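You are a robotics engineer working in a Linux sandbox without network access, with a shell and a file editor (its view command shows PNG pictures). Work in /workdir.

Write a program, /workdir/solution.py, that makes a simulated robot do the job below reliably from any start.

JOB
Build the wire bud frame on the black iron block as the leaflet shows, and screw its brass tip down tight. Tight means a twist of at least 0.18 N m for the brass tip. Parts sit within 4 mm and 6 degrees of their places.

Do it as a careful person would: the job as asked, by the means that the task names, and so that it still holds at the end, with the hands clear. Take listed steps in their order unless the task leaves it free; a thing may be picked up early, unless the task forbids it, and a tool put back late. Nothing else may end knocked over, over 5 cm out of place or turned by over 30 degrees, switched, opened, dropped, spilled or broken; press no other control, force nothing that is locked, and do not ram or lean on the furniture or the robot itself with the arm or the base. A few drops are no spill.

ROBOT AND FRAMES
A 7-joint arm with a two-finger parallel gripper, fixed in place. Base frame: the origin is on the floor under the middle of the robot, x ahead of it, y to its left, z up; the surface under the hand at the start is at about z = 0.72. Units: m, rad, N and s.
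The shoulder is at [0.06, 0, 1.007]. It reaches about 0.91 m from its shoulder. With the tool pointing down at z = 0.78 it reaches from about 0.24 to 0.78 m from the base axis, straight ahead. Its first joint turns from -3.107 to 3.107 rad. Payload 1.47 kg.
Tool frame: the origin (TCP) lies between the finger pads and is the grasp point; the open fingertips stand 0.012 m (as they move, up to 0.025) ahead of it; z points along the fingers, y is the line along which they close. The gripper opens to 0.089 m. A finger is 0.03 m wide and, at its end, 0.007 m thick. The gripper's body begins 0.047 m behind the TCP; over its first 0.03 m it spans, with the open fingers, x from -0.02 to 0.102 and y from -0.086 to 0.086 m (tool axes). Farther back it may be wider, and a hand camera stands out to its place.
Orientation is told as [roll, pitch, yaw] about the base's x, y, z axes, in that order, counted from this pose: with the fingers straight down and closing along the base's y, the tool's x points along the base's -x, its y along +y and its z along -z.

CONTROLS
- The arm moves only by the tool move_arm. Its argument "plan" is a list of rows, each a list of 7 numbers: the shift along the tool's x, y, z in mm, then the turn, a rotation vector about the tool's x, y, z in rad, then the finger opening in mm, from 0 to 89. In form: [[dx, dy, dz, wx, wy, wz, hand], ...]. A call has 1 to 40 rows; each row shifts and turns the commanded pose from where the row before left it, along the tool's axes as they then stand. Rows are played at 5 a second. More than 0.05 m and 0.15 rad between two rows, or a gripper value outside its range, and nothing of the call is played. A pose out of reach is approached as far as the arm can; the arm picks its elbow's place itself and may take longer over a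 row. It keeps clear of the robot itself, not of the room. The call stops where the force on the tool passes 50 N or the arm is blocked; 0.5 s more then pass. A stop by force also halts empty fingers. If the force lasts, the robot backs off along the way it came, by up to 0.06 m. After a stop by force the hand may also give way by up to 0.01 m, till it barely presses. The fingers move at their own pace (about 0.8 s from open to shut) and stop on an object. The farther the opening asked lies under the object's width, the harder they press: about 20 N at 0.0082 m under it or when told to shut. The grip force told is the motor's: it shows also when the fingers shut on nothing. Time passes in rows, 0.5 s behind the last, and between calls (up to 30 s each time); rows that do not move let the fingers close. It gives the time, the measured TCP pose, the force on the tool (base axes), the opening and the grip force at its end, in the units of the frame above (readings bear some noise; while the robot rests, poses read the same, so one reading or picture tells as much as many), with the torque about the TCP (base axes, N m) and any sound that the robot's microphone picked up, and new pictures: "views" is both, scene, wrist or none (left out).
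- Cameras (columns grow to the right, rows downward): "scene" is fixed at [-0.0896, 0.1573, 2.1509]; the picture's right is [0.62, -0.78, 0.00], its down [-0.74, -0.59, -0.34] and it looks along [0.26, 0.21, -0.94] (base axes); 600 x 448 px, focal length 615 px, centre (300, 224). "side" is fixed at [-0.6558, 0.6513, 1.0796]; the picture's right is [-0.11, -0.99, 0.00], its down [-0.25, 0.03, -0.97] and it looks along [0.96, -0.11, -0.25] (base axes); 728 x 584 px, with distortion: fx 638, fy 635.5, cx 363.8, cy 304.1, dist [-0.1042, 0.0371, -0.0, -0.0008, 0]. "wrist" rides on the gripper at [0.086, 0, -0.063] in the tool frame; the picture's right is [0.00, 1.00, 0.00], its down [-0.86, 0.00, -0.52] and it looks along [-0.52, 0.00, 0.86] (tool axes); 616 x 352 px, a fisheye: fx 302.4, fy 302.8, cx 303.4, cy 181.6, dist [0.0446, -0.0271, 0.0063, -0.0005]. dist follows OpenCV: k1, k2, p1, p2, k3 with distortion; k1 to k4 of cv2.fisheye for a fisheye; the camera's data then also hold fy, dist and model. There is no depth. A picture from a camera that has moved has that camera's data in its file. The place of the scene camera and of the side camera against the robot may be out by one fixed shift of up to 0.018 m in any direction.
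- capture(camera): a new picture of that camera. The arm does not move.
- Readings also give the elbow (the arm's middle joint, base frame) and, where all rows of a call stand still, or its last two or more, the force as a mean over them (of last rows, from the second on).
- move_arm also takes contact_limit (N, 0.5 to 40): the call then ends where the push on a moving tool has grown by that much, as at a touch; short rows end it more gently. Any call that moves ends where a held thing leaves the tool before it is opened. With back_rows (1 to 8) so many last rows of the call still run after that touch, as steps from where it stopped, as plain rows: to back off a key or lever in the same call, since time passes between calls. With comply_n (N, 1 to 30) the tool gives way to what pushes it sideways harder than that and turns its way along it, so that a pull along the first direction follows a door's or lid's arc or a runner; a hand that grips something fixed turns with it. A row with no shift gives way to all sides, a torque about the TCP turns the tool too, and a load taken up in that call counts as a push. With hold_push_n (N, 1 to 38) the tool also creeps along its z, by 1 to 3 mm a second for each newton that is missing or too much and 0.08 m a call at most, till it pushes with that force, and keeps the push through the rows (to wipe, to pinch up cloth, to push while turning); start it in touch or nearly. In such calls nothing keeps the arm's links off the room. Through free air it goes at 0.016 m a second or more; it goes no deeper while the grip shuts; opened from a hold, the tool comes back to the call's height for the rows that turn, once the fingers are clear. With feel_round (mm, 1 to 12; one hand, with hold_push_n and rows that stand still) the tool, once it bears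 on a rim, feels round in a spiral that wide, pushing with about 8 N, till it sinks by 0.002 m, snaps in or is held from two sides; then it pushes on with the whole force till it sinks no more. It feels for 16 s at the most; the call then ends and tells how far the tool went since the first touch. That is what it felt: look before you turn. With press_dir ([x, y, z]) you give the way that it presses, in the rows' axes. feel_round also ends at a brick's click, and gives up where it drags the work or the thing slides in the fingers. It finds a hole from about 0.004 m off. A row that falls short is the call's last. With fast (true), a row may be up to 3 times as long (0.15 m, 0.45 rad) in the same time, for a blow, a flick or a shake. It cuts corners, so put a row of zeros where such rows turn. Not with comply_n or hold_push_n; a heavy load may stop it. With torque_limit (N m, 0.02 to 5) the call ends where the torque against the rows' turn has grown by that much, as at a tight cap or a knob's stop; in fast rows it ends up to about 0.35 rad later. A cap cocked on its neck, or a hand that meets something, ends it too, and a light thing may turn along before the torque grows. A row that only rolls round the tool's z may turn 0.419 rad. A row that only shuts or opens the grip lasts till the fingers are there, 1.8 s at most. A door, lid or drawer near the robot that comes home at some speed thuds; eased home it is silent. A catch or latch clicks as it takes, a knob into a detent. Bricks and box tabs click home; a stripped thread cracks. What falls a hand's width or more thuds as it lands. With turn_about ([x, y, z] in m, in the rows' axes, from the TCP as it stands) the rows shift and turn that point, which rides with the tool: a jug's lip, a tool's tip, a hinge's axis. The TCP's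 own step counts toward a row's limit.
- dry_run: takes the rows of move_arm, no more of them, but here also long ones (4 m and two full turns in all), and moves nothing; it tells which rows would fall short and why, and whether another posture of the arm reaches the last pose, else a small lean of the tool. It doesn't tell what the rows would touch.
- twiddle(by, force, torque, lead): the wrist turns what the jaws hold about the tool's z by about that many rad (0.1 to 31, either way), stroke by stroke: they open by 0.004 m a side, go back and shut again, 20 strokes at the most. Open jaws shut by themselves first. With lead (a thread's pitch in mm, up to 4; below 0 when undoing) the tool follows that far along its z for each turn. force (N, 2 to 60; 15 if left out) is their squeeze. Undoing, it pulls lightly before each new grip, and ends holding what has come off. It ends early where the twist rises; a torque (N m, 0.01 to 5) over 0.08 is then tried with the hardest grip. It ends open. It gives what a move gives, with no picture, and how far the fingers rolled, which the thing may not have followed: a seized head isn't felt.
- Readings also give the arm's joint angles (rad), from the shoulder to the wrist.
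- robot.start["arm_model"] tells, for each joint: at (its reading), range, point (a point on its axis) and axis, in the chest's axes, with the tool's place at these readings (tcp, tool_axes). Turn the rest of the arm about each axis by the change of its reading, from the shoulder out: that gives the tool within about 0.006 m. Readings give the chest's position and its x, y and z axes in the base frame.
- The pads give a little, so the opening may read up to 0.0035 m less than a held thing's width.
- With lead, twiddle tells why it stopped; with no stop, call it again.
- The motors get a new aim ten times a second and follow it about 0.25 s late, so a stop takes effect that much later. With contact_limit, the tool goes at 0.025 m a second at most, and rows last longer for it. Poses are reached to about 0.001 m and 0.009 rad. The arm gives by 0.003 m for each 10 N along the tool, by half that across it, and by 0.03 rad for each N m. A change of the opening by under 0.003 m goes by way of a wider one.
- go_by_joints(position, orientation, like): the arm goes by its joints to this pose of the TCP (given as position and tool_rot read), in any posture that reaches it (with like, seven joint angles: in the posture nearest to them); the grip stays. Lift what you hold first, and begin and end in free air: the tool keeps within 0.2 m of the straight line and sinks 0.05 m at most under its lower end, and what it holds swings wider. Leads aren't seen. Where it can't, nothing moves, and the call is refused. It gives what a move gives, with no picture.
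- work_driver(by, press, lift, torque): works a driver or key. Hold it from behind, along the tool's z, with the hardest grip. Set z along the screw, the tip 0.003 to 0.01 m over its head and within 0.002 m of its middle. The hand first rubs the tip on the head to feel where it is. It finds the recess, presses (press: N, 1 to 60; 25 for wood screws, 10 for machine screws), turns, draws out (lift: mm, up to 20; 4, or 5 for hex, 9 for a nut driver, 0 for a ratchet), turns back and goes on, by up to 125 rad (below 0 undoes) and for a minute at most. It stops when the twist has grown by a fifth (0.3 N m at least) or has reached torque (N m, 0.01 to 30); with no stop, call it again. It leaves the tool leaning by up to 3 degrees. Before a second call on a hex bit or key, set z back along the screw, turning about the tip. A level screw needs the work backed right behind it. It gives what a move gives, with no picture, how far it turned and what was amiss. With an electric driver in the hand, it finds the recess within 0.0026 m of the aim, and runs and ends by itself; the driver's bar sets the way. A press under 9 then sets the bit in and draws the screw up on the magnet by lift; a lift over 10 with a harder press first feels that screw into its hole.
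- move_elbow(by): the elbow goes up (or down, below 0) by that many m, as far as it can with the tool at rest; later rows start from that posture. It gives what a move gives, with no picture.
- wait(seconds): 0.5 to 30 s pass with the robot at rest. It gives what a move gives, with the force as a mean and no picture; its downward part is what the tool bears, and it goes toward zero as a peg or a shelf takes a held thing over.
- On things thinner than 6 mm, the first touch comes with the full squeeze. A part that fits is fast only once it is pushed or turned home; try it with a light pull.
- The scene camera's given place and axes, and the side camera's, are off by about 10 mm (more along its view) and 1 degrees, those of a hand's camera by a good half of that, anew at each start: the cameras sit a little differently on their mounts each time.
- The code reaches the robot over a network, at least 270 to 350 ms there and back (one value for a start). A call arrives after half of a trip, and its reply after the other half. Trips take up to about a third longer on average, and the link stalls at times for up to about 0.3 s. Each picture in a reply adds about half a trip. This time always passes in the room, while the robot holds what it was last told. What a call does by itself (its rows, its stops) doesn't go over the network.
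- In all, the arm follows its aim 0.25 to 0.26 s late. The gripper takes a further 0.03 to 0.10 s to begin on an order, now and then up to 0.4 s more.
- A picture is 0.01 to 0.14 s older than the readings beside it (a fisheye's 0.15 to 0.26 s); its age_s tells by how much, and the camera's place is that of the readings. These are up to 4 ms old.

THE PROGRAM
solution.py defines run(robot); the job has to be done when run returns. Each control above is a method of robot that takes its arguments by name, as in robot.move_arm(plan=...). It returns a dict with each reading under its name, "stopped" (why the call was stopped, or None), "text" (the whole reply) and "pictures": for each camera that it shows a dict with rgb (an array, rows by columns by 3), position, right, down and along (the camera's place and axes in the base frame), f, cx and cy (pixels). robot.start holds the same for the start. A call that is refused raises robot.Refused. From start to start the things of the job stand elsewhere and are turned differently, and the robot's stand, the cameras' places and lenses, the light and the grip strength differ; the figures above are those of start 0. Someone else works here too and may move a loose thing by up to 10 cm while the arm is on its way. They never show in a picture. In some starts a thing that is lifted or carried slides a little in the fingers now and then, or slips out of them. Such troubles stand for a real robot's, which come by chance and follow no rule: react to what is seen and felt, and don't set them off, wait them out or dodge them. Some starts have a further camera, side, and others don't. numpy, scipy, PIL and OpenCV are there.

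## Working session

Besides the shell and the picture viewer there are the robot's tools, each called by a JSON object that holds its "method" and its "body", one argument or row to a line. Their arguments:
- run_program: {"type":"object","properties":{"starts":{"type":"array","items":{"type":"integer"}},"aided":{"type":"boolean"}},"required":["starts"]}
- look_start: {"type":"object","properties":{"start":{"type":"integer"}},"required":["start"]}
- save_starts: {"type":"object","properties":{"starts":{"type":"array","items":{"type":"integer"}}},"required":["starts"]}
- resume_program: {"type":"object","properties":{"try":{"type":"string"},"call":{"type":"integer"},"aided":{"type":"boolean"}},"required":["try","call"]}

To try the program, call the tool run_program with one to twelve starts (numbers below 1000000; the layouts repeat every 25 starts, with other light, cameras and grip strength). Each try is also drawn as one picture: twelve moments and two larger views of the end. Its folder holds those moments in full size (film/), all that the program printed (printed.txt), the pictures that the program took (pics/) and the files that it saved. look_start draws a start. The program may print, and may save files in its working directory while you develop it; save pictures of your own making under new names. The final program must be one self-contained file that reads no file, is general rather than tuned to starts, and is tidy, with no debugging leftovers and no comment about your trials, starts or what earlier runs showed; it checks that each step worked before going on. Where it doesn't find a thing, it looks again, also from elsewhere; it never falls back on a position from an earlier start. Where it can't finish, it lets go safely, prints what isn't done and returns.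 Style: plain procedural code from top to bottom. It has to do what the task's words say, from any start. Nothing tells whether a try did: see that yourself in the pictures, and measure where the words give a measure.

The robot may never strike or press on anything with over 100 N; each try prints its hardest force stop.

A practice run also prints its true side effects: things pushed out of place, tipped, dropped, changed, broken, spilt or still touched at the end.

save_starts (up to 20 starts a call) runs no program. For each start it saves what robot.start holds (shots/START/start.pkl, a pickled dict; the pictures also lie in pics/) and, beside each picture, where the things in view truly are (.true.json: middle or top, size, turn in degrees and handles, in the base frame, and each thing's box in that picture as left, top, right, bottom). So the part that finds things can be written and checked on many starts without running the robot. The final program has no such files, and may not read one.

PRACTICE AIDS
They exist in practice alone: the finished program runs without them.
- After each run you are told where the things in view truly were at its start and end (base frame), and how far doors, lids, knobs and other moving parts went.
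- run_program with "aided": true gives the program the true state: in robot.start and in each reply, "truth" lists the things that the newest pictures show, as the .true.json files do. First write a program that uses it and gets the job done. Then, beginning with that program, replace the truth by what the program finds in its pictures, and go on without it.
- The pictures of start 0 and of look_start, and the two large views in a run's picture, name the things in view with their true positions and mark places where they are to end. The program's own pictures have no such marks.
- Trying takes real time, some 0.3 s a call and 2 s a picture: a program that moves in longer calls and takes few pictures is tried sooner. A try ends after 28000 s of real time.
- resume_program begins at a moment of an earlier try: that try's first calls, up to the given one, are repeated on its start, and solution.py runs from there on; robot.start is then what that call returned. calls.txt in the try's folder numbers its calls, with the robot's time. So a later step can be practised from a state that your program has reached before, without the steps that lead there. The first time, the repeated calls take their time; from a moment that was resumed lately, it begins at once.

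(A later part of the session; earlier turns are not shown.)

View /workdir/v/a.png

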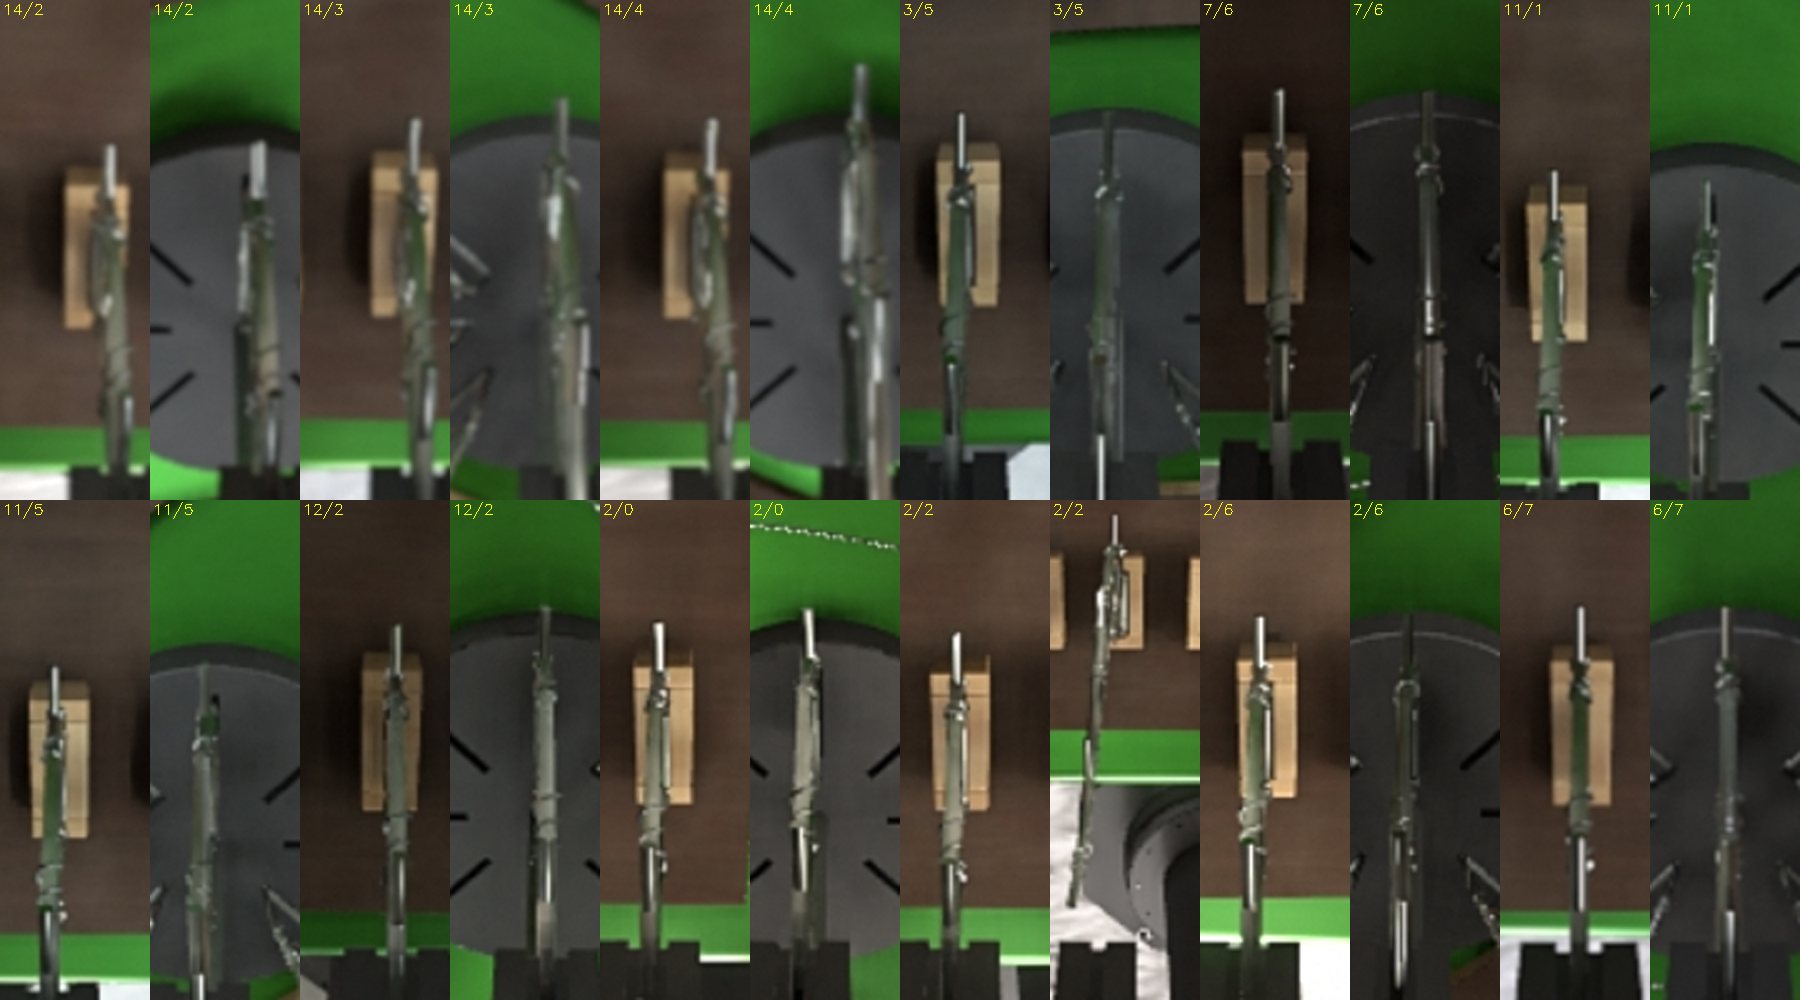

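```bash
cd /workdir && ls && ls src dev && cat src/a_head.py src/b_move.py src/c_cam.py
```

```text
__pycache__
dev
he4.npy
mk.sh
pics
runs
shots
solution.py
src
start0
tab.py
v
dev:
ba0.py
base0.py
cal9.pkl
cal9.py
camu.py
d9.py
dbg.py
e1.py
e2.py
e3.py
e4.py
e5.py
e6.py
e7.py
known.py
lib.py
mont.py
t1.py
x1.py
x2.py

src:
a_head.py
b_move.py
c_cam.py
d_block.py
e_board.py
f_prong.py
h_survey.py
i_ribs.py
"""Builds the wire bud frame on the iron block: ribs, band, hoops, crown cup and brass tip.

Lengths are in metres and angles in radians; finger openings are in millimetres.
"""
from types import SimpleNamespace

import cv2
import numpy as np
from scipy import ndimage
from scipy.optimize import least_squares
from scipy.spatial.transform import Rotation

UP = np.array([0.0, 0.0, 1.0])
MM = 0.001

# The robot.
TOOL_DOWN = np.diag([-1.0, 1.0, -1.0])
SHOULDER = np.array([0.06, 0.0, 1.007])
CAMERA_AT = np.array([0.0862, 0.0, -0.0628])
CAMERA_AXES = np.array([[0.0, -0.856, -0.517], [1.0, 0.0, 0.0], [0.0, -0.517, 0.856]])

# The block, with heights counted from its top.
BLOCK_HEIGHT = 0.030
SLOT_MIDDLE = 0.043
SLOT_DEPTH = 0.024

# The two parts boards: half sizes and places, away from the robot and toward the block.
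BOARD_HEIGHT = 0.009
BOARD_HALF = np.array([0.100, 0.190])
HOLDERS = [(-0.020, 0.158), (-0.020, 0.116), (-0.020, 0.074), (-0.020, 0.032)]

# A rib: outward and upward from the middle of its foot's lower edge.
RIB_GRIP = (0.009, 0.169)
RIB_PRONG = (0.054, 0.075)
RIB_HEIGHT = 0.234

S = SimpleNamespace()


class Unfinished(Exception):
    """A step that cannot be completed."""


# ---------------------------------------------------------------- geometry

def turn(vector):
    return Rotation.from_rotvec(vector).as_matrix()


def turn_of(matrix):
    return Rotation.from_matrix(matrix).as_rotvec()


def wrap(angle, period=2 * np.pi):
    return (angle + period / 2) % period - period / 2


def heading(angle):
    """Level unit vectors for one angle or an array of angles."""
    return np.stack([np.cos(angle), np.sin(angle), np.zeros_like(angle)], -1)


def angle_of(vector):
    return float(np.arctan2(vector[1], vector[0]))


def bearing(point):
    """Direction of a point as seen from the shoulder."""
    return angle_of(point - SHOULDER)


def unit(vector):
    return vector / np.linalg.norm(vector)


def level(vector):
    return np.array([vector[0], vector[1], 0.0])


def at_height(point, z):
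    return np.array([point[0], point[1], z])


def upright(yaw):
    """Tool axes with the fingers straight down and the camera on the side that yaw points to."""
    return turn(UP * (yaw + np.pi)) @ TOOL_DOWN


# ---------------------------------------------------------------- moving

def reading():
    """The measured place and axes of the tool."""
    axes = Rotation.from_euler("xyz", S.reply["tool_rot"]).as_matrix() @ TOOL_DOWN
    return np.array(S.reply["position"], float), axes


def stretch(place, axes):
    """Distance from the shoulder to the wrist; the arm is straight at 0.649."""
    arm = place - SHOULDER
    axial = arm @ axes[:, 2]
    return float(np.hypot(np.linalg.norm(arm - axial * axes[:, 2]) - 0.076, axial - 0.247))


def leaned(place, axes, angle):
    """The axes turned so that the fingers point away from the robot."""
    return turn(heading(bearing(place) - np.pi / 2) * angle) @ axes


def within_reach(place, axes, limit=0.63):
    """The axes, leaned no more than the arm needs to get there."""
    for angle in np.arange(0.0, 1.3, 0.02):
        if stretch(place, leaned(place, axes, angle)) < limit:
            break
    return leaned(place, axes, angle)


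def lean_and_roll(place, axes):
    """Splits tool axes into a lean from the vertical and the wrist's roll from its middle."""
    pivot = np.cross(-UP, axes[:, 2])
    lean = pivot / max(np.linalg.norm(pivot), 1e-9) * np.arccos(np.clip(-axes[2, 2], -1, 1))
    return lean, wrap(angle_of(turn(-lean) @ axes[:, 0]) - bearing(place))


def line(start, end, step=0.045, swing=0.14):
    """Poses along a straight line, turning the shortest way."""
    rotation = turn_of(start[1].T @ end[1])
    count = max(1, int(np.ceil(max(np.linalg.norm(end[0] - start[0]) / step, np.linalg.norm(rotation) / swing))))
    return [(start[0] + (end[0] - start[0]) * k / count, start[1] @ turn(rotation * k / count))
            for k in range(1, count + 1)]


def arc(start, end):
    """Poses along a curve round the robot that keeps the wrist's roll within its range."""
    def numbers(pose):
        lean, roll = lean_and_roll(*pose)
        return np.r_[np.linalg.norm(level(pose[0] - SHOULDER)), bearing(pose[0]), pose[0][2], roll, lean]

    def pose_of(x):
        place = at_height(SHOULDER + x[0] * heading(x[1]), x[2])
        return place, within_reach(place, turn(x[4:]) @ upright(x[1] + x[3]), limit)

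    limit = max(0.63, stretch(*start), stretch(*end)) + 0.002
    first, last = numbers(start), numbers(end)
    way = np.hypot(max(first[0], last[0]) * (last[1] - first[1]), np.linalg.norm((last - first)[[0, 2]]))
    swing = np.hypot(last[1] + last[3] - first[1] - first[3], np.linalg.norm(last[4:] - first[4:]))
    count = max(1, int(np.ceil(max(way / 0.044, swing / 0.135))))
    poses = [start]
    for k in range(1, count + 1):
        poses += line(poses[-1], end if k == count else pose_of(first + (last - first) * k / count), 0.049, 0.148)
    return poses[1:]


def play(poses, still=0, views="none", **options):
    """Sends the tool through the poses and keeps track of its commanded pose. True if nothing stopped it."""
    poses = list(poses) + [poses[-1] if poses else S.pose] * still
    while poses:
        batch, poses = poses[:40], poses[40:]
        trail = [S.pose] + batch
        plan = [[*(a[1].T @ (b[0] - a[0]) / MM), *turn_of(a[1].T @ b[1]), S.opening] for a, b in zip(trail, batch)]
        S.reply = S.robot.move_arm(plan=np.array(plan, float).tolist(), views="none" if poses else views, **options)
        S.pose = batch[-1]
        place, axes = reading()
        if S.reply["stopped"]:
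            steps = [pose for a, b in zip(trail, batch) for pose in line(a, b, 0.3 * MM, 0.003)]
            S.pose = min(steps, key=lambda pose: np.linalg.norm(pose[0] - place)
                         + 0.1 * np.linalg.norm(turn_of(pose[1].T @ axes)))
        fell_short = "out of reach" in S.reply["text"]
        if fell_short or "now the measured one" in S.reply["text"] or np.linalg.norm(S.pose[0] - place) > 0.008:
            S.pose = (place, axes)
        if fell_short or S.reply["stopped"]:
            return False
    return True


def move(place, axes=None, step=0.045, **options):
    """A straight move of the tool."""
    return play(line(S.pose, (place, S.pose[1] if axes is None else axes), step), **options)


def fingers(opening, still=2, **options):
    S.opening = opening
    play([], still, **options)


def joint_frames(angles):
    """Tool pose, joint points and joint axes of the arm at these joint angles."""
    model = S.robot.start["arm_model"]
    chest = np.array(S.robot.start["chest position"])
    rotation, shift, points, axes = np.eye(3), np.zeros(3), [], []
    for axis, point, angle, rest in zip(model["axis"], model["point"], angles, model["at"]):
        axis, point = unit(np.array(axis)), chest + point
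        points.append(rotation @ point + shift)
        axes.append(rotation @ axis)
        step = turn(axis * (angle - rest))
        shift, rotation = shift + rotation @ (point - step @ point), rotation @ step
    tool = rotation @ (chest + model["tcp"]) + shift, rotation @ np.array(model["tool_axes"]).T
    return tool, np.array(points), np.array(axes)


def plain_posture(place, axes):
    """Joint angles for a pose with the elbow up."""
    angles = np.array([bearing(place), 0, 0, 1.8, 0, 1.2, -lean_and_roll(place, axes)[1]])
    for _ in range(40):
        tool, points, joints = joint_frames(angles)
        jacobian = np.vstack([np.cross(joints, tool[0] - points).T, 0.3 * joints.T])
        jacobian[:, 2] = 0
        miss = np.r_[place - tool[0], 0.3 * turn_of(axes @ tool[1].T)]
        change = jacobian.T @ np.linalg.solve(jacobian @ jacobian.T + 1e-4 * np.eye(6), miss)
        angles += change / max(1.0, np.abs(change).max() / 0.3)
    return angles


def go_by_joints(place, axes):
    """Goes to a pose high over the table and takes up the plain posture there."""
    angles = Rotation.from_matrix(axes @ TOOL_DOWN).as_euler("xyz")
    try:
        S.reply = S.robot.go_by_joints(position=place.tolist(), orientation=angles.tolist(),
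                                       like=plain_posture(place, axes).tolist())
    except S.robot.Refused:
        return play(arc(S.pose, (place, axes)))
    S.pose = reading() if S.reply["stopped"] else (place, axes)
    return not S.reply["stopped"]


def viewpoint(target, distance, yaw, slant=0.3, floor=0.0):
    """A tool pose that shows the target from that distance, with the camera on the yaw side.

    slant is the angle between the line of sight and the fingers; floor is the lowest height of the tool.
    """
    for angle in np.arange(0.0, 1.3, 0.03):
        axes = leaned(target, upright(yaw), angle)
        sight = axes @ np.array([-np.sin(slant), 0, np.cos(slant)])
        place = target - sight * distance - axes @ CAMERA_AT
        place = place - sight * max(0.0, floor - place[2]) / max(-sight[2], 0.3)
        if stretch(place, axes) < 0.625:
            break
    return place, axes


def look_from(pose):
    """Goes there, comes to rest and takes a picture with the hand's camera."""
    play(arc(S.pose, pose), still=3, views="wrist")
    return wrist_picture()


def holding(point, place, axes, limit=0.632):
    """The tool pose that puts a point of the tool at a place, leaning no more than the reach asks."""
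    for angle in np.arange(0.0, 1.0, 0.01):
        leaning = leaned(place, axes, angle)
        if stretch(place - leaning @ point, leaning) < limit:
            break
    return place - leaning @ point, leaning


def carry(point, places, axes, start=None, limit=0.632):
    """Poses that take a point of the tool along straight lines through the places."""
    poses = [start or S.pose]
    for place in places:
        here = poses[-1][0] + poses[-1][1] @ point
        for waypoint, _ in line((here, axes), (place, axes), 0.04):
            poses += line(poses[-1], holding(point, waypoint, axes, limit), 0.049)
    return poses[1:]


def where(point):
    """Measured place of a point that rides with the tool."""
    place, axes = reading()
    return place + axes @ point


def in_tool(place):
    """A place in the tool's measured axes."""
    origin, axes = reading()
    return axes.T @ (place - origin)


def aim(point, target, loose=None):
    """Brings a point of the tool over the target, as finely as the arm's millimetre steps allow.

    A miss in the direction loose counts for less.
    """
    weights = np.eye(3) if loose is None else np.eye(3) - 0.6 * np.outer(loose, loose)
    steps = patch(np.zeros(3), 0.0, span(MM, MM), span(MM, MM)).reshape(-1, 3)
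    for _ in range(4):
        miss = level(target - where(point))
        options = np.round(miss / MM) * MM + steps
        costs = np.linalg.norm((miss - options) @ weights, axis=1)
        if np.linalg.norm(miss @ weights) < max(0.5 * MM, costs.min() + 0.15 * MM):
            break
        if not move(S.pose[0] + options[costs.argmin()], still=1):
            break


def clear_height():
    """A height of the tool at which the fingers pass over everything."""
    return S.block[2] + 0.268


def rise():
    """Straight up to the clear height."""
    if S.pose[0][2] < clear_height():
        play(carry(np.zeros(3), [at_height(S.pose[0], clear_height())], S.pose[1], limit=0.64))


def gap():
    """The measured opening of the fingers in millimetres."""
    return S.reply["finger_gap"] / MM


# ---------------------------------------------------------------- pictures

def wrist_picture():
    """The newest picture of the hand's camera, tied to the tool's measured place."""
    return dict(S.reply["pictures"]["wrist"], tool=reading()[0])


def camera(picture, mount=None):
    """Place and axes of the hand's camera, with the error of its mount taken out."""
    mount = S.mount if mount is None else mount
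    axes = Rotation.from_matrix(np.stack([picture["right"], picture["down"], picture["along"]], 1)).as_matrix()
    return picture["tool"] + axes @ (CAMERA_AT @ CAMERA_AXES + mount[:3]), axes @ turn(mount[3:])


def project(picture, points, mount=None):
    """Pixels (column, row) at which the fisheye shows these points."""
    place, axes = camera(picture, mount)
    local = (points - place) @ axes
    radius = np.hypot(local[..., 0], local[..., 1]) + 1e-12
    angle = np.arctan2(radius, local[..., 2])
    bent = angle * (1 + np.polyval([*picture["dist"][::-1], 0], np.minimum(angle, 1.5) ** 2)) / radius
    return np.stack([picture["f"] * local[..., 0] * bent + picture["cx"],
                     picture["fy"] * local[..., 1] * bent + picture["cy"]], -1)


def sample(picture, points):
    """Colours at a two-dimensional array of points; NaN outside the picture."""
    pixels = project(picture, points).astype(np.float32)
    return cv2.remap(picture["rgb"].astype(np.float32), pixels[..., 0], pixels[..., 1], cv2.INTER_LINEAR,
                     borderMode=cv2.BORDER_CONSTANT, borderValue=(np.nan,) * 3)


def patch(centre, yaw, along, across):
    """A level grid of points, indexed by the offsets along yaw and to the left of it."""
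    return centre + along[:, None, None] * heading(yaw) + across[None, :, None] * heading(yaw + np.pi / 2)


def span(half, step):
    count = int(round(half / step))
    return np.arange(-count, count + 1) * step


def shares(colours):
    """Red, green and blue as parts of their sum, and the brightness."""
    total = colours.sum(-1) + 3.0
    return (colours[..., 0] + 1) / total, (colours[..., 1] + 1) / total, (colours[..., 2] + 1) / total, total / 3


def ramp(value, low, high):
    return np.nan_to_num(np.clip((value - low) / (high - low), 0, 1))


def correlate(image, kernel):
    return cv2.filter2D(image.astype(np.float32), -1, kernel.astype(np.float32), borderType=cv2.BORDER_CONSTANT)
```

```bash
cd /workdir && cat src/d_block.py src/e_board.py src/f_prong.py src/h_survey.py src/i_ribs.py; cat dev/dbg.py dev/lib.py mk.sh dev/x2.py
```

```text
# ---------------------------------------------------------------- seeing the block

def spot_block(picture, centre, half):
    """Best match of the grey disc with eight dark slots near centre: score, middle of its top, yaw."""
    step = 1.5 * MM
    points = patch(centre, 0.0, span(half, step), span(half, step))
    red, green, blue, light = shares(sample(picture, points))
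    light = np.nan_to_num(light)
    closed = cv2.morphologyEx(light, cv2.MORPH_CLOSE, np.ones((7, 7), np.uint8))
    dark = np.minimum((closed - light) / (closed + 10), 0.5)
    grey = ramp(np.maximum(red, green) - blue, 0.10, 0.05) * ramp(closed, 200, 150) * ramp(closed, 8, 16)
    x, y = np.meshgrid(span(0.066, step), span(0.066, step), indexing="ij")
    radius, angle = np.hypot(x, y), np.arctan2(y, x)
    disc = (radius < 0.064).astype(float)
    greyness = correlate(grey, disc / disc.sum())
    best = (0.0, centre, 0.0)
    for yaw in np.arange(-22.5, 22.5, 3.0) * np.pi / 180:
        aside = radius * np.abs(np.sin(wrap(angle - yaw, np.pi / 4)))
        slots = np.exp(-(aside / 0.0018) ** 2) * (np.abs(radius - SLOT_MIDDLE) < 0.0165)
        plain = disc * (aside > 0.004)
        score = correlate(dark, slots / slots.sum() - plain / plain.sum()) * greyness ** 2
        peak = np.unravel_index(score.argmax(), score.shape)
        if score[peak] > best[0]:
            best = (float(score[peak]), points[peak], yaw)
    return best


def slot_pixels(picture, block, yaw):
    """The middles of the slots that lie in plain view: pairs of slot number and pixel."""
    along, across = span(0.023, 0.25 * MM), span(0.008, 0.25 * MM)
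    middle = np.abs(along) < 0.010
    found = []
    for slot in range(8):
        way = yaw + slot * np.pi / 4
        centre = block + SLOT_MIDDLE * heading(way)
        light = sample(picture, patch(centre, way, along, across)).mean(-1)
        if np.isnan(light).any():
            continue
        dark = 1 - light / np.median(light)
        profile = dark[middle].mean(0)
        if profile.max() < 0.35 or dark.min() < -0.45:
            continue
        weight = np.clip(profile - 0.3 * profile.max(), 0, None)
        aside = weight @ across / weight.sum()
        lengthwise = dark[:, np.abs(across - aside) < MM].mean(1)
        weight = np.clip(lengthwise / max(np.median(lengthwise[middle]), 0.01), 0.25, 0.75) - 0.25
        if abs(weight.sum() * 0.5 * MM - 0.033) < 0.003:
            outward = weight @ along / weight.sum()
            found.append((slot, project(picture, centre + outward * heading(way) + aside * heading(way + np.pi / 2))))
    return found


def slot_misses(sights, block, yaw, mount):
    misses = [project(picture, block + SLOT_MIDDLE * heading(yaw + slot * np.pi / 4), mount) - pixel
              for picture, slot, pixel in sights]
    return np.ravel(misses)


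def fit_mount(pictures):
    """Finds the camera's mount and the block together; gives the number of slots used and their scatter."""
    guesses = [spot_block(picture, S.block, 0.11)[1:] for picture in pictures]
    for _ in range(3):
        sights = []
        for picture, (block, yaw) in zip(pictures, guesses):
            sights += [(picture, *seen) for seen in slot_pixels(picture, block, S.yaw + wrap(yaw - S.yaw, np.pi / 4))]
        if len(sights) < 12:
            return len(sights), np.inf

        def misses(x):
            return np.r_[slot_misses(sights, x[6:9], x[9], x[:6]), x[:6] * 10]

        fit = least_squares(misses, np.r_[S.mount, S.block, S.yaw], x_scale=MM, loss="soft_l1", f_scale=0.3)
        S.mount, S.block, S.yaw = fit.x[:6], fit.x[6:9], fit.x[9]
        guesses = [(S.block, S.yaw)] * len(pictures)
    return len(sights), float(np.std(fit.fun))


# ---------------------------------------------------------------- seeing the boards

def table_height():
    return S.block[2] - BLOCK_HEIGHT


def cloth_and_wood(colours):
    """How much each colour looks like the green cloth, and like the brown of a board."""
    red, green, blue, light = shares(colours)
    return ramp(green - red, 0.04, 0.12), ramp(red - green, 0.01, 0.04) * ramp(light, 150, 110)


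def spot_board(picture, side):
    """Best match of a brown board on the cloth, left (1) or right (-1) of the block: score, middle, yaw."""
    step = 4 * MM
    centre = at_height(S.block, table_height() + BOARD_HEIGHT)
    x, y = np.meshgrid(span(0.115, step), span(0.205, step), indexing="ij")
    outside = np.maximum(np.abs(x) - BOARD_HALF[0], np.abs(y) - BOARD_HALF[1])
    inner, border = (outside < -0.002) * np.where(outside > -0.02, 3.0, 1.0), 1.0 * (outside > 0.002)
    best = (0.0, centre, 0.0)
    for yaw in bearing(S.block) + span(0.8, 0.04):
        points = patch(centre + side * 0.33 * heading(yaw + np.pi / 2), yaw, span(0.26, step), span(0.36, step))
        cloth, wood = cloth_and_wood(sample(picture, points))
        score = correlate(wood - cloth, inner / inner.sum()).clip(0) * correlate(cloth, border / border.sum())
        peak = np.unravel_index(score.argmax(), score.shape)
        if score[peak] > best[0]:
            best = (float(score[peak]), points[peak], yaw)
    return best


def board_edges(picture, centre, yaw, reach):
    """Points on the board's upper edges, where they stand against the cloth, each with its side's number."""
    steps = span(reach, 0.5 * MM)
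    eye = camera(picture)[0]
    found = []
    for side in range(4):
        outward = heading(yaw + side * np.pi / 2)
        middle = centre + BOARD_HALF[side % 2] * outward
        if (eye - middle) @ outward > 0:
            continue
        points = patch(middle, yaw + side * np.pi / 2, steps, span(BOARD_HALF[1 - side % 2] - 0.01, 0.005))
        for row, colours in zip(points.swapaxes(0, 1), sample(picture, points).swapaxes(0, 1)):
            inner, outer = colours[:4].mean(0), colours[-4:].mean(0)
            if np.isnan(colours).any() or cloth_and_wood(inner)[1] < 0.5 or cloth_and_wood(outer)[0] < 0.9:
                continue
            tint = colours[:, 1] - colours[:, 0]
            share = (tint - tint[:4].mean()) / (tint[-4:].mean() - tint[:4].mean())
            within = (1 - ramp(share, 0.2, 0.8)).mean()
            found.append((side, row[0] + (row[-1] - row[0]) * within))
    return found


def fit_board(pictures, centre, yaw):
    """Fits the board's outline: its middle, its yaw and the number of edge points that agree."""
    agreeing = 0
    for reach in (0.014, 0.006, 0.005):
        edges = [edge for picture in pictures for edge in board_edges(picture, centre, yaw, reach)]
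        if len(edges) < 20:
            return centre, yaw, 0
        sides, points = np.array([edge[0] for edge in edges]), np.array([edge[1] for edge in edges])

        def misses(x):
            outward = heading(x[2] + sides * np.pi / 2)
            edge = ((points - np.r_[x[:2], 0]) * outward).sum(1) - BOARD_HALF[sides % 2] - x[3]
            return np.r_[edge, 0.1 * (x[:2] - centre[:2]), 0.3 * x[3]]

        fit = least_squares(misses, [*centre[:2], yaw, 0], x_scale=MM, loss="soft_l1", f_scale=0.3 * MM)
        centre, yaw = at_height(fit.x, centre[2]), fit.x[2]
        agreeing = int((np.abs(fit.fun) < MM).sum())
    return centre, yaw, agreeing


# ---------------------------------------------------------------- seeing a rib

def prong_end(picture, expected, outward, aside, length, width):
    """Where a rib's lowest prong, seen end-on from above, ends: the point at the expected height, and its contrast.

    The end is sought within length of the expected point along outward, and within width along aside.
    """
    step = 0.25 * MM
    along, across = span(length + 0.007, step), span(width + 0.003, step)
    points = expected + along[:, None, None] * outward + across[None, :, None] * aside
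    colours = ndimage.gaussian_filter(np.nan_to_num(sample(picture, points)), (0, 1.5, 0))
    colours = np.sqrt(colours + 10)
    left, middle, right = colours[:, :-24], colours[:, 12:-12], colours[:, 24:]
    wire = np.minimum(np.linalg.norm(middle - left, axis=2), np.linalg.norm(middle - right, axis=2))
    seen = ramp(wire, 0.4, 1.6)
    total = np.cumsum(seen, 0)
    score = ((total[28:-28] - total[:-56]) - (total[56:] - total[28:-28])) / 28
    score += 0.02 * ndimage.uniform_filter1d(wire, 28, 0)[14:-42]
    row, column = np.unravel_index(score.argmax(), score.shape)
    profile = wire[row + 16:row + 41, column]
    inside = np.median(profile[2:9])
    end = along[row + 22] + step * (ramp(profile[6:], 0.3 * inside, 0.7 * inside).sum() - 0.5)
    weight = np.clip(wire[row + 14:row + 26].mean(0) - 0.5 * inside, 0, None)[max(column - 8, 0):column + 9] + 1e-9
    offset = weight @ across[12:-12][max(column - 8, 0):column + 9] / weight.sum()
    return expected + end * outward + offset * aside, float(score[row, column])


# ---------------------------------------------------------------- finding the work

def find_block():
    """Looks along the table until the block shows."""
    start = bearing(S.pose[0])
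    for attempt, way in enumerate((0.6 * start, 0.0, 0.6, -0.6, 1.2, -1.2, 0.3, -0.3, 0.9, -0.9)):
        target = at_height(SHOULDER + 0.56 * heading(way), 0.75)
        pose = viewpoint(target, 0.44, way, 0.5, 1.08)
        if attempt == 0:
            go_by_joints(*pose)
        picture = look_from(pose)
        score, block, yaw = spot_block(picture, target, 0.45)
        if score > 0.1:
            picture = look_from(viewpoint(block, 0.42, bearing(block), 0.35, 1.05))
            score, S.block, S.yaw = spot_block(picture, block, 0.15)
            if score > 0.15:
                return picture
    raise Unfinished("the iron block was not found")


def block_views(twist):
    """Poses all round the block, two of them leaning, from which the camera's mount can be told."""
    way = bearing(S.block)
    poses = []
    for yaw, slant, lean in ((2.3, 0.3, 0), (1.1, 0.55, 0.4), (0, 0.1, 0), (-1.1, 0.55, -0.4), (-2.3, 0.3, 0)):
        place, axes = viewpoint(S.block, 0.36 + 0.1 * abs(lean), way + yaw + twist, slant, 1.02)
        swing = turn(heading(way) * lean)
        poses.append((S.block + swing @ (place - S.block), swing @ axes))
    return poses


def find_board(picture, side):
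    """Finds one parts board roughly and takes a picture from above it."""
    score, centre, yaw = spot_board(picture, side)
    if score < 0.3:
        centre, yaw = S.block + side * 0.28 * heading(bearing(S.block) + np.pi / 2), bearing(S.block)
    for distance in (0.38, 0.44, 0.40):
        picture = look_from(viewpoint(centre, distance, yaw, 0.3, 1.02))
        score, found, turned = spot_board(picture, side)
        if score > 0.5 and np.linalg.norm(found - centre) < 0.04:
            return picture, found, turned
        if score > 0.2:
            centre, yaw = found, turned
    raise Unfinished("a parts board was not found")


def survey():
    """Finds the block and the two boards, and how the hand's camera sits on its mount."""
    move(at_height(S.pose[0], max(S.pose[0][2], 1.13)))
    pictures = [find_block()]
    boards = {1: find_board(pictures[0], 1)}
    pictures += [look_from(pose) for pose in block_views(0.0)]
    boards[-1] = find_board(pictures[0], -1)
    pictures += [boards[1][0], boards[-1][0]]
    for twist in (0.4, -0.4, None):
        count, scatter = fit_mount(pictures)
        note('mount', count, scatter, S.mount * 1000, S.block * 1000, np.degrees(S.yaw))
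        if count >= 30 and scatter < 0.4:
            break
        if twist is None:
            raise Unfinished("the block's slots could not be measured")
        pictures = [look_from(pose) for pose in block_views(twist)]
    S.boards = {}
    for side, (picture, centre, yaw) in boards.items():
        centre, yaw, agreeing = fit_board([picture], at_height(centre, table_height() + BOARD_HEIGHT), yaw)
        note('board', side, centre * 1000, np.degrees(yaw), agreeing)
        if agreeing < 60:
            raise Unfinished("a parts board could not be measured")
        S.boards[side] = (centre, yaw)


def on_board(side, outward, inward):
    """The point of a board that lies so far from its middle, away from the robot and toward the block."""
    centre, yaw = S.boards[side]
    return centre + outward * heading(yaw) - side * inward * heading(yaw + np.pi / 2)


# ---------------------------------------------------------------- the ribs

def on_rib(foot, axes, offsets):
    """A point of a rib, given its foot and the axes of a tool that would grip it squarely."""
    return foot + offsets[0] * axes[:, 0] - offsets[1] * axes[:, 2]


def rib_tilt(foot, yaw):
    """Looks down on a rib that stands in a slot; gives how far it tilts outward, or None if it is not there."""
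    axes = upright(yaw)
    over = at_height(on_rib(foot, axes, RIB_GRIP), clear_height())
    picture = look_from((over, within_reach(over, axes)))
    expected = on_rib(foot, axes, RIB_PRONG)
    seen, contrast = prong_end(picture, expected + 0.003 * axes[:, 0], axes[:, 0], axes[:, 1], 0.012, 0.006)
    note('look', (seen - expected) @ axes * 1000, contrast)
    return float((seen - expected) @ axes[:, 0] / 0.062) if contrast > 0.6 else None


def grip_rib(foot, axes):
    """Comes down over a standing rib and shuts the fingers on it."""
    S.opening = 28.0
    S.tag = 'down'
    if not play(carry(np.zeros(3), [on_rib(foot, axes, RIB_GRIP)], axes, limit=0.642)):
        return False
    S.tag = 'closed'
    fingers(0.0, 3, views="wrist")
    return 1.5 < gap() < 5.0


def let_go_of_rib():
    fingers(16.0, 2)
    rise()


def held_prong():
    """Where the held rib's lowest prong ends, along the tool's x; None if it is not seen."""
    place, axes = reading()
    expected = place + axes @ np.array([RIB_PRONG[0] - RIB_GRIP[0], 0.0, RIB_GRIP[1] - RIB_PRONG[1]])
    seen, contrast = prong_end(wrist_picture(), expected, axes[:, 0], axes[:, 1], 0.010, 0.002)
    return in_tool(seen)[0] if contrast > 0.5 else None


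def take_rib(foot, yaw):
    """Grips the rib in a holder, standing it upright first if it is wedged. False if there is none to grip."""
    axes = upright(yaw)
    for _ in range(4):
        S.tag = 'over'
        tilt = rib_tilt(foot, yaw)
        if tilt is None:
            return False
        wedged = abs(tilt) > 0.045
        if grip_rib(foot, turn(heading(yaw + np.pi / 2) * tilt * wedged) @ axes):
            if not wedged:
                return True
            S.tag = 'right'
            move(on_rib(foot, axes, RIB_GRIP), axes, 0.006)
        let_go_of_rib()
    return False


def set_rib(source, way):
    """Carries the gripped rib from its holder to the bottom of the slot that points that way. True if it is there."""
    foot, prong = in_tool(source) * [1, 0, 1], held_prong()
    mouth = S.block + SLOT_MIDDLE * heading(way)
    high = S.block[2] + RIB_HEIGHT + 0.011
    axes = S.pose[1]
    S.tag = 'lift'
    poses = line(S.pose, (S.pose[0] + 0.024 * UP, axes), 0.008)
    poses += carry(foot, [at_height(source, high)], axes, poses[-1])
    poses += arc(poses[-1], holding(foot, at_height(mouth, high), upright(way)))
    poses += carry(foot, [mouth + 0.020 * UP], upright(way), poses[-1], 0.636)
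    poses += carry(foot, [mouth + 0.008 * UP], upright(way), poses[-1], 0.642)
    if not play(poses, still=3, views="wrist"):
        return False
    outward, aside = heading(way), heading(way + np.pi / 2)
    for along, across in ((0, 0), (3, 0), (-3, 0), (0, 1.5), (0, -1.5), (6, 0), (-6, 0), (3, 1.5), (3, -1.5),
                          (-3, 1.5), (-3, -1.5), (0, 0)):
        now = held_prong()
        slid = 0.0 if now is None or prong is None else now - prong
        point = foot + [2.0 * slid * (abs(slid) > 0.6 * MM), 0, 0]
        S.tag = 'aim'
        target = mouth + (along * outward + across * aside) * MM
        aim(point, target, outward)
        miss = target - where(point)
        top = S.pose[0]
        S.tag = 'push'
        move(top - 0.036 * UP, contact_limit=3.0)
        depth = mouth[2] - where(foot)[2]
        note('probe', along, across, 'slid', slid * 1000, 'miss', np.array([miss @ outward, miss @ aside]) * 1000, 'depth', depth * 1000, gap())
        if gap() < 1.0:
            return False
        if depth > SLOT_DEPTH - 0.009:
            S.tag = 'open'
            let_go_of_rib()
            return True
        S.tag = 'back'
        move(top, still=2, views="wrist")
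    raise Unfinished("a rib did not go into its slot")


def set_ribs():
    ways = sorted(S.yaw + np.arange(8) * np.pi / 4, key=lambda way: wrap(way - bearing(S.block)))
    for holder, left, right in zip(HOLDERS, ways[4:], ways[3::-1]):
        for side, way in ((1, left), (-1, right)):
            source = on_board(side, *holder)
            for _ in range(4):
                if not take_rib(source, S.boards[side][1]):
                    raise Unfinished("a rib is not in its holder")
                if set_rib(source, way):
                    break
                note('LOST', S.reply['text'].splitlines()[-1][:50], S.reply['position'], [(t['centre'], t['tilt']) for t in S.reply.get('truth') or [] if t['name'] == 'wire rib' and t['tilt'] > 2])
                S.opening = 28.0
                rise()


import pickle as _pk
class Rec:
    def __init__(s, robot):
        s.r = robot; s.start = robot.start; s.Refused = robot.Refused; s.log = []; s.notes = []
    def __getattr__(s, n):
        f = getattr(s.r, n)
        def g(**kw):
            r = f(**kw); d = dict(r); d['call'] = (n, kw); d['tag'] = getattr(S, 'tag', None)
            import sys
            fr = sys._getframe(1); st = []
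            while fr and fr.f_code.co_name != 'run' and len(st) < 8:
                st.append(fr.f_code.co_name); fr = fr.f_back
            d['stack'] = st
            d['state'] = {k: _cp.deepcopy(v) for k, v in vars(S).items() if k not in ('robot', 'reply')}
            s.log.append(d); return r
        return g
import copy as _cp
def note(*a):
    S.robot.notes.append(f"[{len(S.robot.log)}|{S.reply['time_s']:.0f}] " + ' '.join(np.array2string(x, precision=2, suppress_small=True) if isinstance(x, np.ndarray) else f'{x:.3f}' if isinstance(x, float) else str(x) for x in a))
_run = run
def run(robot):
    R = Rec(robot)
    try:
        _run(R)
    except Exception:
        import traceback; t = traceback.format_exc(); R.notes.append(t); print(t[-400:])
    _pk.dump(R.log, open('log.pkl', 'wb')); open('notes.txt', 'w').write('\n'.join(R.notes) + '\n')
import sys,time,glob,pickle;sys.path.insert(0,'/workdir/dev')
from d9 import *
for f in sorted(glob.glob('/workdir/src/*.py')):exec(compile(open(f).read(),f,'exec'))
np.set_printoptions(precision=2,suppress=True,linewidth=200)
def load(n,s): return pickle.load(open(f'/workdir/runs/{n:03d}_start{s}/log.pkl','rb'))
def rd(r): S.reply=r; return reading()
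def tru(r,name,near=None):
    T=[t for t in (r.get('truth') or []) if t['name']==name]
    if near is not None:T.sort(key=lambda t:np.linalg.norm(np.array(t['centre'][:2])-near[:2]))
    return T[0] if T else None
def bgr(p): return np.ascontiguousarray(p['rgb'][...,::-1])
def note(*a): pass
def pic(r): S.reply=r; return wrist_picture()
#!/bin/bash
cd /workdir; cat src/[a-y]_*.py "$@" dev/dbg.py > solution.py; python3 -m py_compile solution.py
def run(robot):
    S.robot, S.reply, S.opening, S.mount = robot, robot.start, 89.0, np.zeros(6)
    S.pose = reading()
    survey()
    set_ribs()
    S.tag='end'
    look_from(viewpoint(S.block, .42, bearing(S.block), .3, 1.05))
```

```bash
cd /workdir && ls runs | tail -30; ls runs/012_start1 runs/012_start1/film; cat start0/pics/000_scene.true.json 2>/dev/null | head -c 300; ls start0/pics shots/0 shots/0/pics; cat dev/d9.py | head -40; cat dev/camu.py; cat tab.py
```

```text
009_start3
009_start5
009_start6
009_start7
009_start8
009_start9
010_start1
010_start13
010_start21
010_start3
011_start0
011_start13
011_start14
011_start15
011_start2
011_start21
011_start8
011_start9
012_start1
012_start10
012_start11
012_start12
012_start13
012_start14
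012_start15
012_start2
012_start3
012_start5
012_start6
012_start7
runs/012_start1:
calls.txt
film
film.png
log.pkl
notes.txt
pics
printed.txt
solution.py

runs/012_start1/film:
00_0s.png
01_20s.png
02_34s.png
03_60s.png
04_73s.png
05_91s.png
06_106s.png
07_127s.png
08_144s.png
09_177s.png
10_204s.png
11_230s.png
shots/0:
pics
start.pkl

shots/0/pics:
000_scene.json
000_scene.png
000_scene.true.json
000_side.json
000_side.png
000_side.true.json
000_wrist.json
000_wrist.png
000_wrist.true.json

start0/pics:
000_scene.json
000_scene.png
000_side.json
000_side.png
000_wrist.json
000_wrist.png
import sys;sys.path.insert(0,'/workdir/dev')
import pickle,numpy as np,cv2
S9=[0,1,2,3,5,6,7,8,9,12,13,14]
def L9(s): return pickle.load(open(f'/workdir/runs/009_start{s}/log.pkl','rb'))
def sheet(ims,cols,out,scale=1):
    ims=[cv2.resize(np.ascontiguousarray(i),None,fx=scale,fy=scale,interpolation=cv2.INTER_CUBIC if scale>1 else cv2.INTER_AREA) if scale!=1 else i for i in ims]
    while len(ims)%cols:ims.append(np.zeros_like(ims[0]))
    cv2.imwrite(out,np.vstack([np.hstack(ims[i:i+cols]) for i in range(0,len(ims),cols)]))
import numpy as np,cv2,json,pickle
def project(cam,P):
    P=np.asarray(P,float)
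    R=np.stack([cam['right'],cam['down'],cam['along']],1)
    X=(P-np.asarray(cam['position']))@R
    fx=cam['f'];fy=cam.get('fy',fx)
    if cam.get('model')=='fisheye':
        r=np.hypot(X[...,0],X[...,1])+1e-12;t=np.arctan2(r,X[...,2]);k=cam['dist']
        td=t*(1+k[0]*t**2+k[1]*t**4+k[2]*t**6+k[3]*t**8)
        x=X[...,0]/r*td;y=X[...,1]/r*td
    else:
        x=X[...,0]/X[...,2];y=X[...,1]/X[...,2]
        if 'dist' in cam:
            k=cam['dist'];r2=x*x+y*y;g=1+k[0]*r2+k[1]*r2**2+k[4]*r2**3
            x,y=x*g+2*k[2]*x*y+k[3]*(r2+2*x*x),y*g+k[2]*(r2+2*y*y)+2*k[3]*x*y
    return np.stack([fx*x+cam['cx'],fy*y+cam['cy']],-1)
def rect(cam,o,u,v,ur,vr,res):
    U,V=np.meshgrid(np.arange(ur[0],ur[1],res),np.arange(vr[1],vr[0],-res))
    P=np.asarray(o)+U[...,None]*np.asarray(u)+V[...,None]*np.asarray(v)
    m=project(cam,P).astype(np.float32)
    return cv2.remap(np.ascontiguousarray(cam['rgb'][...,::-1]),m[...,0],m[...,1],cv2.INTER_CUBIC)
def grid(im,ur,vr,res,step=.01,col=(0,255,255)):
    im=im.copy();o=im.copy()
    for u in np.arange(np.ceil(ur[0]/step)*step,ur[1],step):
        x=int(round((u-ur[0])/res));cv2.line(o,(x,0),(x,im.shape[0]),col,1)
    for v in np.arange(np.ceil(vr[0]/step)*step,vr[1],step):
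        y=int(round((vr[1]-v)/res));cv2.line(o,(0,y),(im.shape[1],y),col,1)
    im=cv2.addWeighted(im,.78,o,.22,0)
    for u in np.arange(np.ceil(ur[0]/step/2)*step*2,ur[1],step*2):
        x=int(round((u-ur[0])/res));cv2.putText(im,f'{u*1000:.0f}',(x-8,12),0,.4,col,1)
    for v in np.arange(np.ceil(vr[0]/step)*step,vr[1],step):
        y=int(round((vr[1]-v)/res));cv2.putText(im,f'{v*1000:.0f}',(0,y+4),0,.4,col,1)
    return im
def loadpic(f):
    c=json.load(open(f[:-4]+'.json'));c={k:(np.array(v) if isinstance(v,list) else v) for k,v in c.items()}
    c['rgb']=cv2.imread(f)[...,::-1];return c
import json,pickle,numpy as np
def things(s):
    d=pickle.load(open(f'/workdir/shots/{s}/start.pkl','rb'))
    th={}
    for c in d['pictures']:
        for t in json.load(open(f'/workdir/shots/{s}/pics/000_{c}.true.json'))['things']:
            th[(t['name'],tuple(t['centre']))]=t
    return d,list(th.values())
if __name__=='__main__':
  for s in range(40):
    d,T=things(s)
    g=lambda n:[t for t in T if t['name']==n]
    b=np.array(g('iron block')[0]['centre'][:2])
    ribs=g('wire rib')
    a=np.radians(np.round(np.mean([r['yaw'] for r in ribs])/45)*45)
    R=np.array([[np.cos(a),np.sin(a)],[-np.sin(a),np.cos(a)]])
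    sh=np.array([.06,0])
    o=f"{s:2d} a{np.degrees(a):.0f} nr{len(ribs)} {'side' if 'side' in d['pictures'] else '-'} blk r{np.linalg.norm(b-sh):.2f} ({(R@(b-sh))[0]:.2f},{(R@(b-sh))[1]:.2f}) y{(g('iron block')[0]['yaw']-np.degrees(a)+22.5)%45-22.5:.0f}"
    for n,k in (('woven wire band','band'),('large twisted hoop','LH'),('crown cup','cup'),('brass tip','tip')):
        if g(n):
            t=g(n)[0];p=np.array(t['centre'][:2]);q=R@(p-b)
            o+=f" | {k} {q[0]:.3f},{q[1]:.3f} r{np.linalg.norm(p-sh):.2f}"
            if k in('cup','tip'):o+=f" z{t['centre'][2]} t{t['tilt']}"
    print(o)
```

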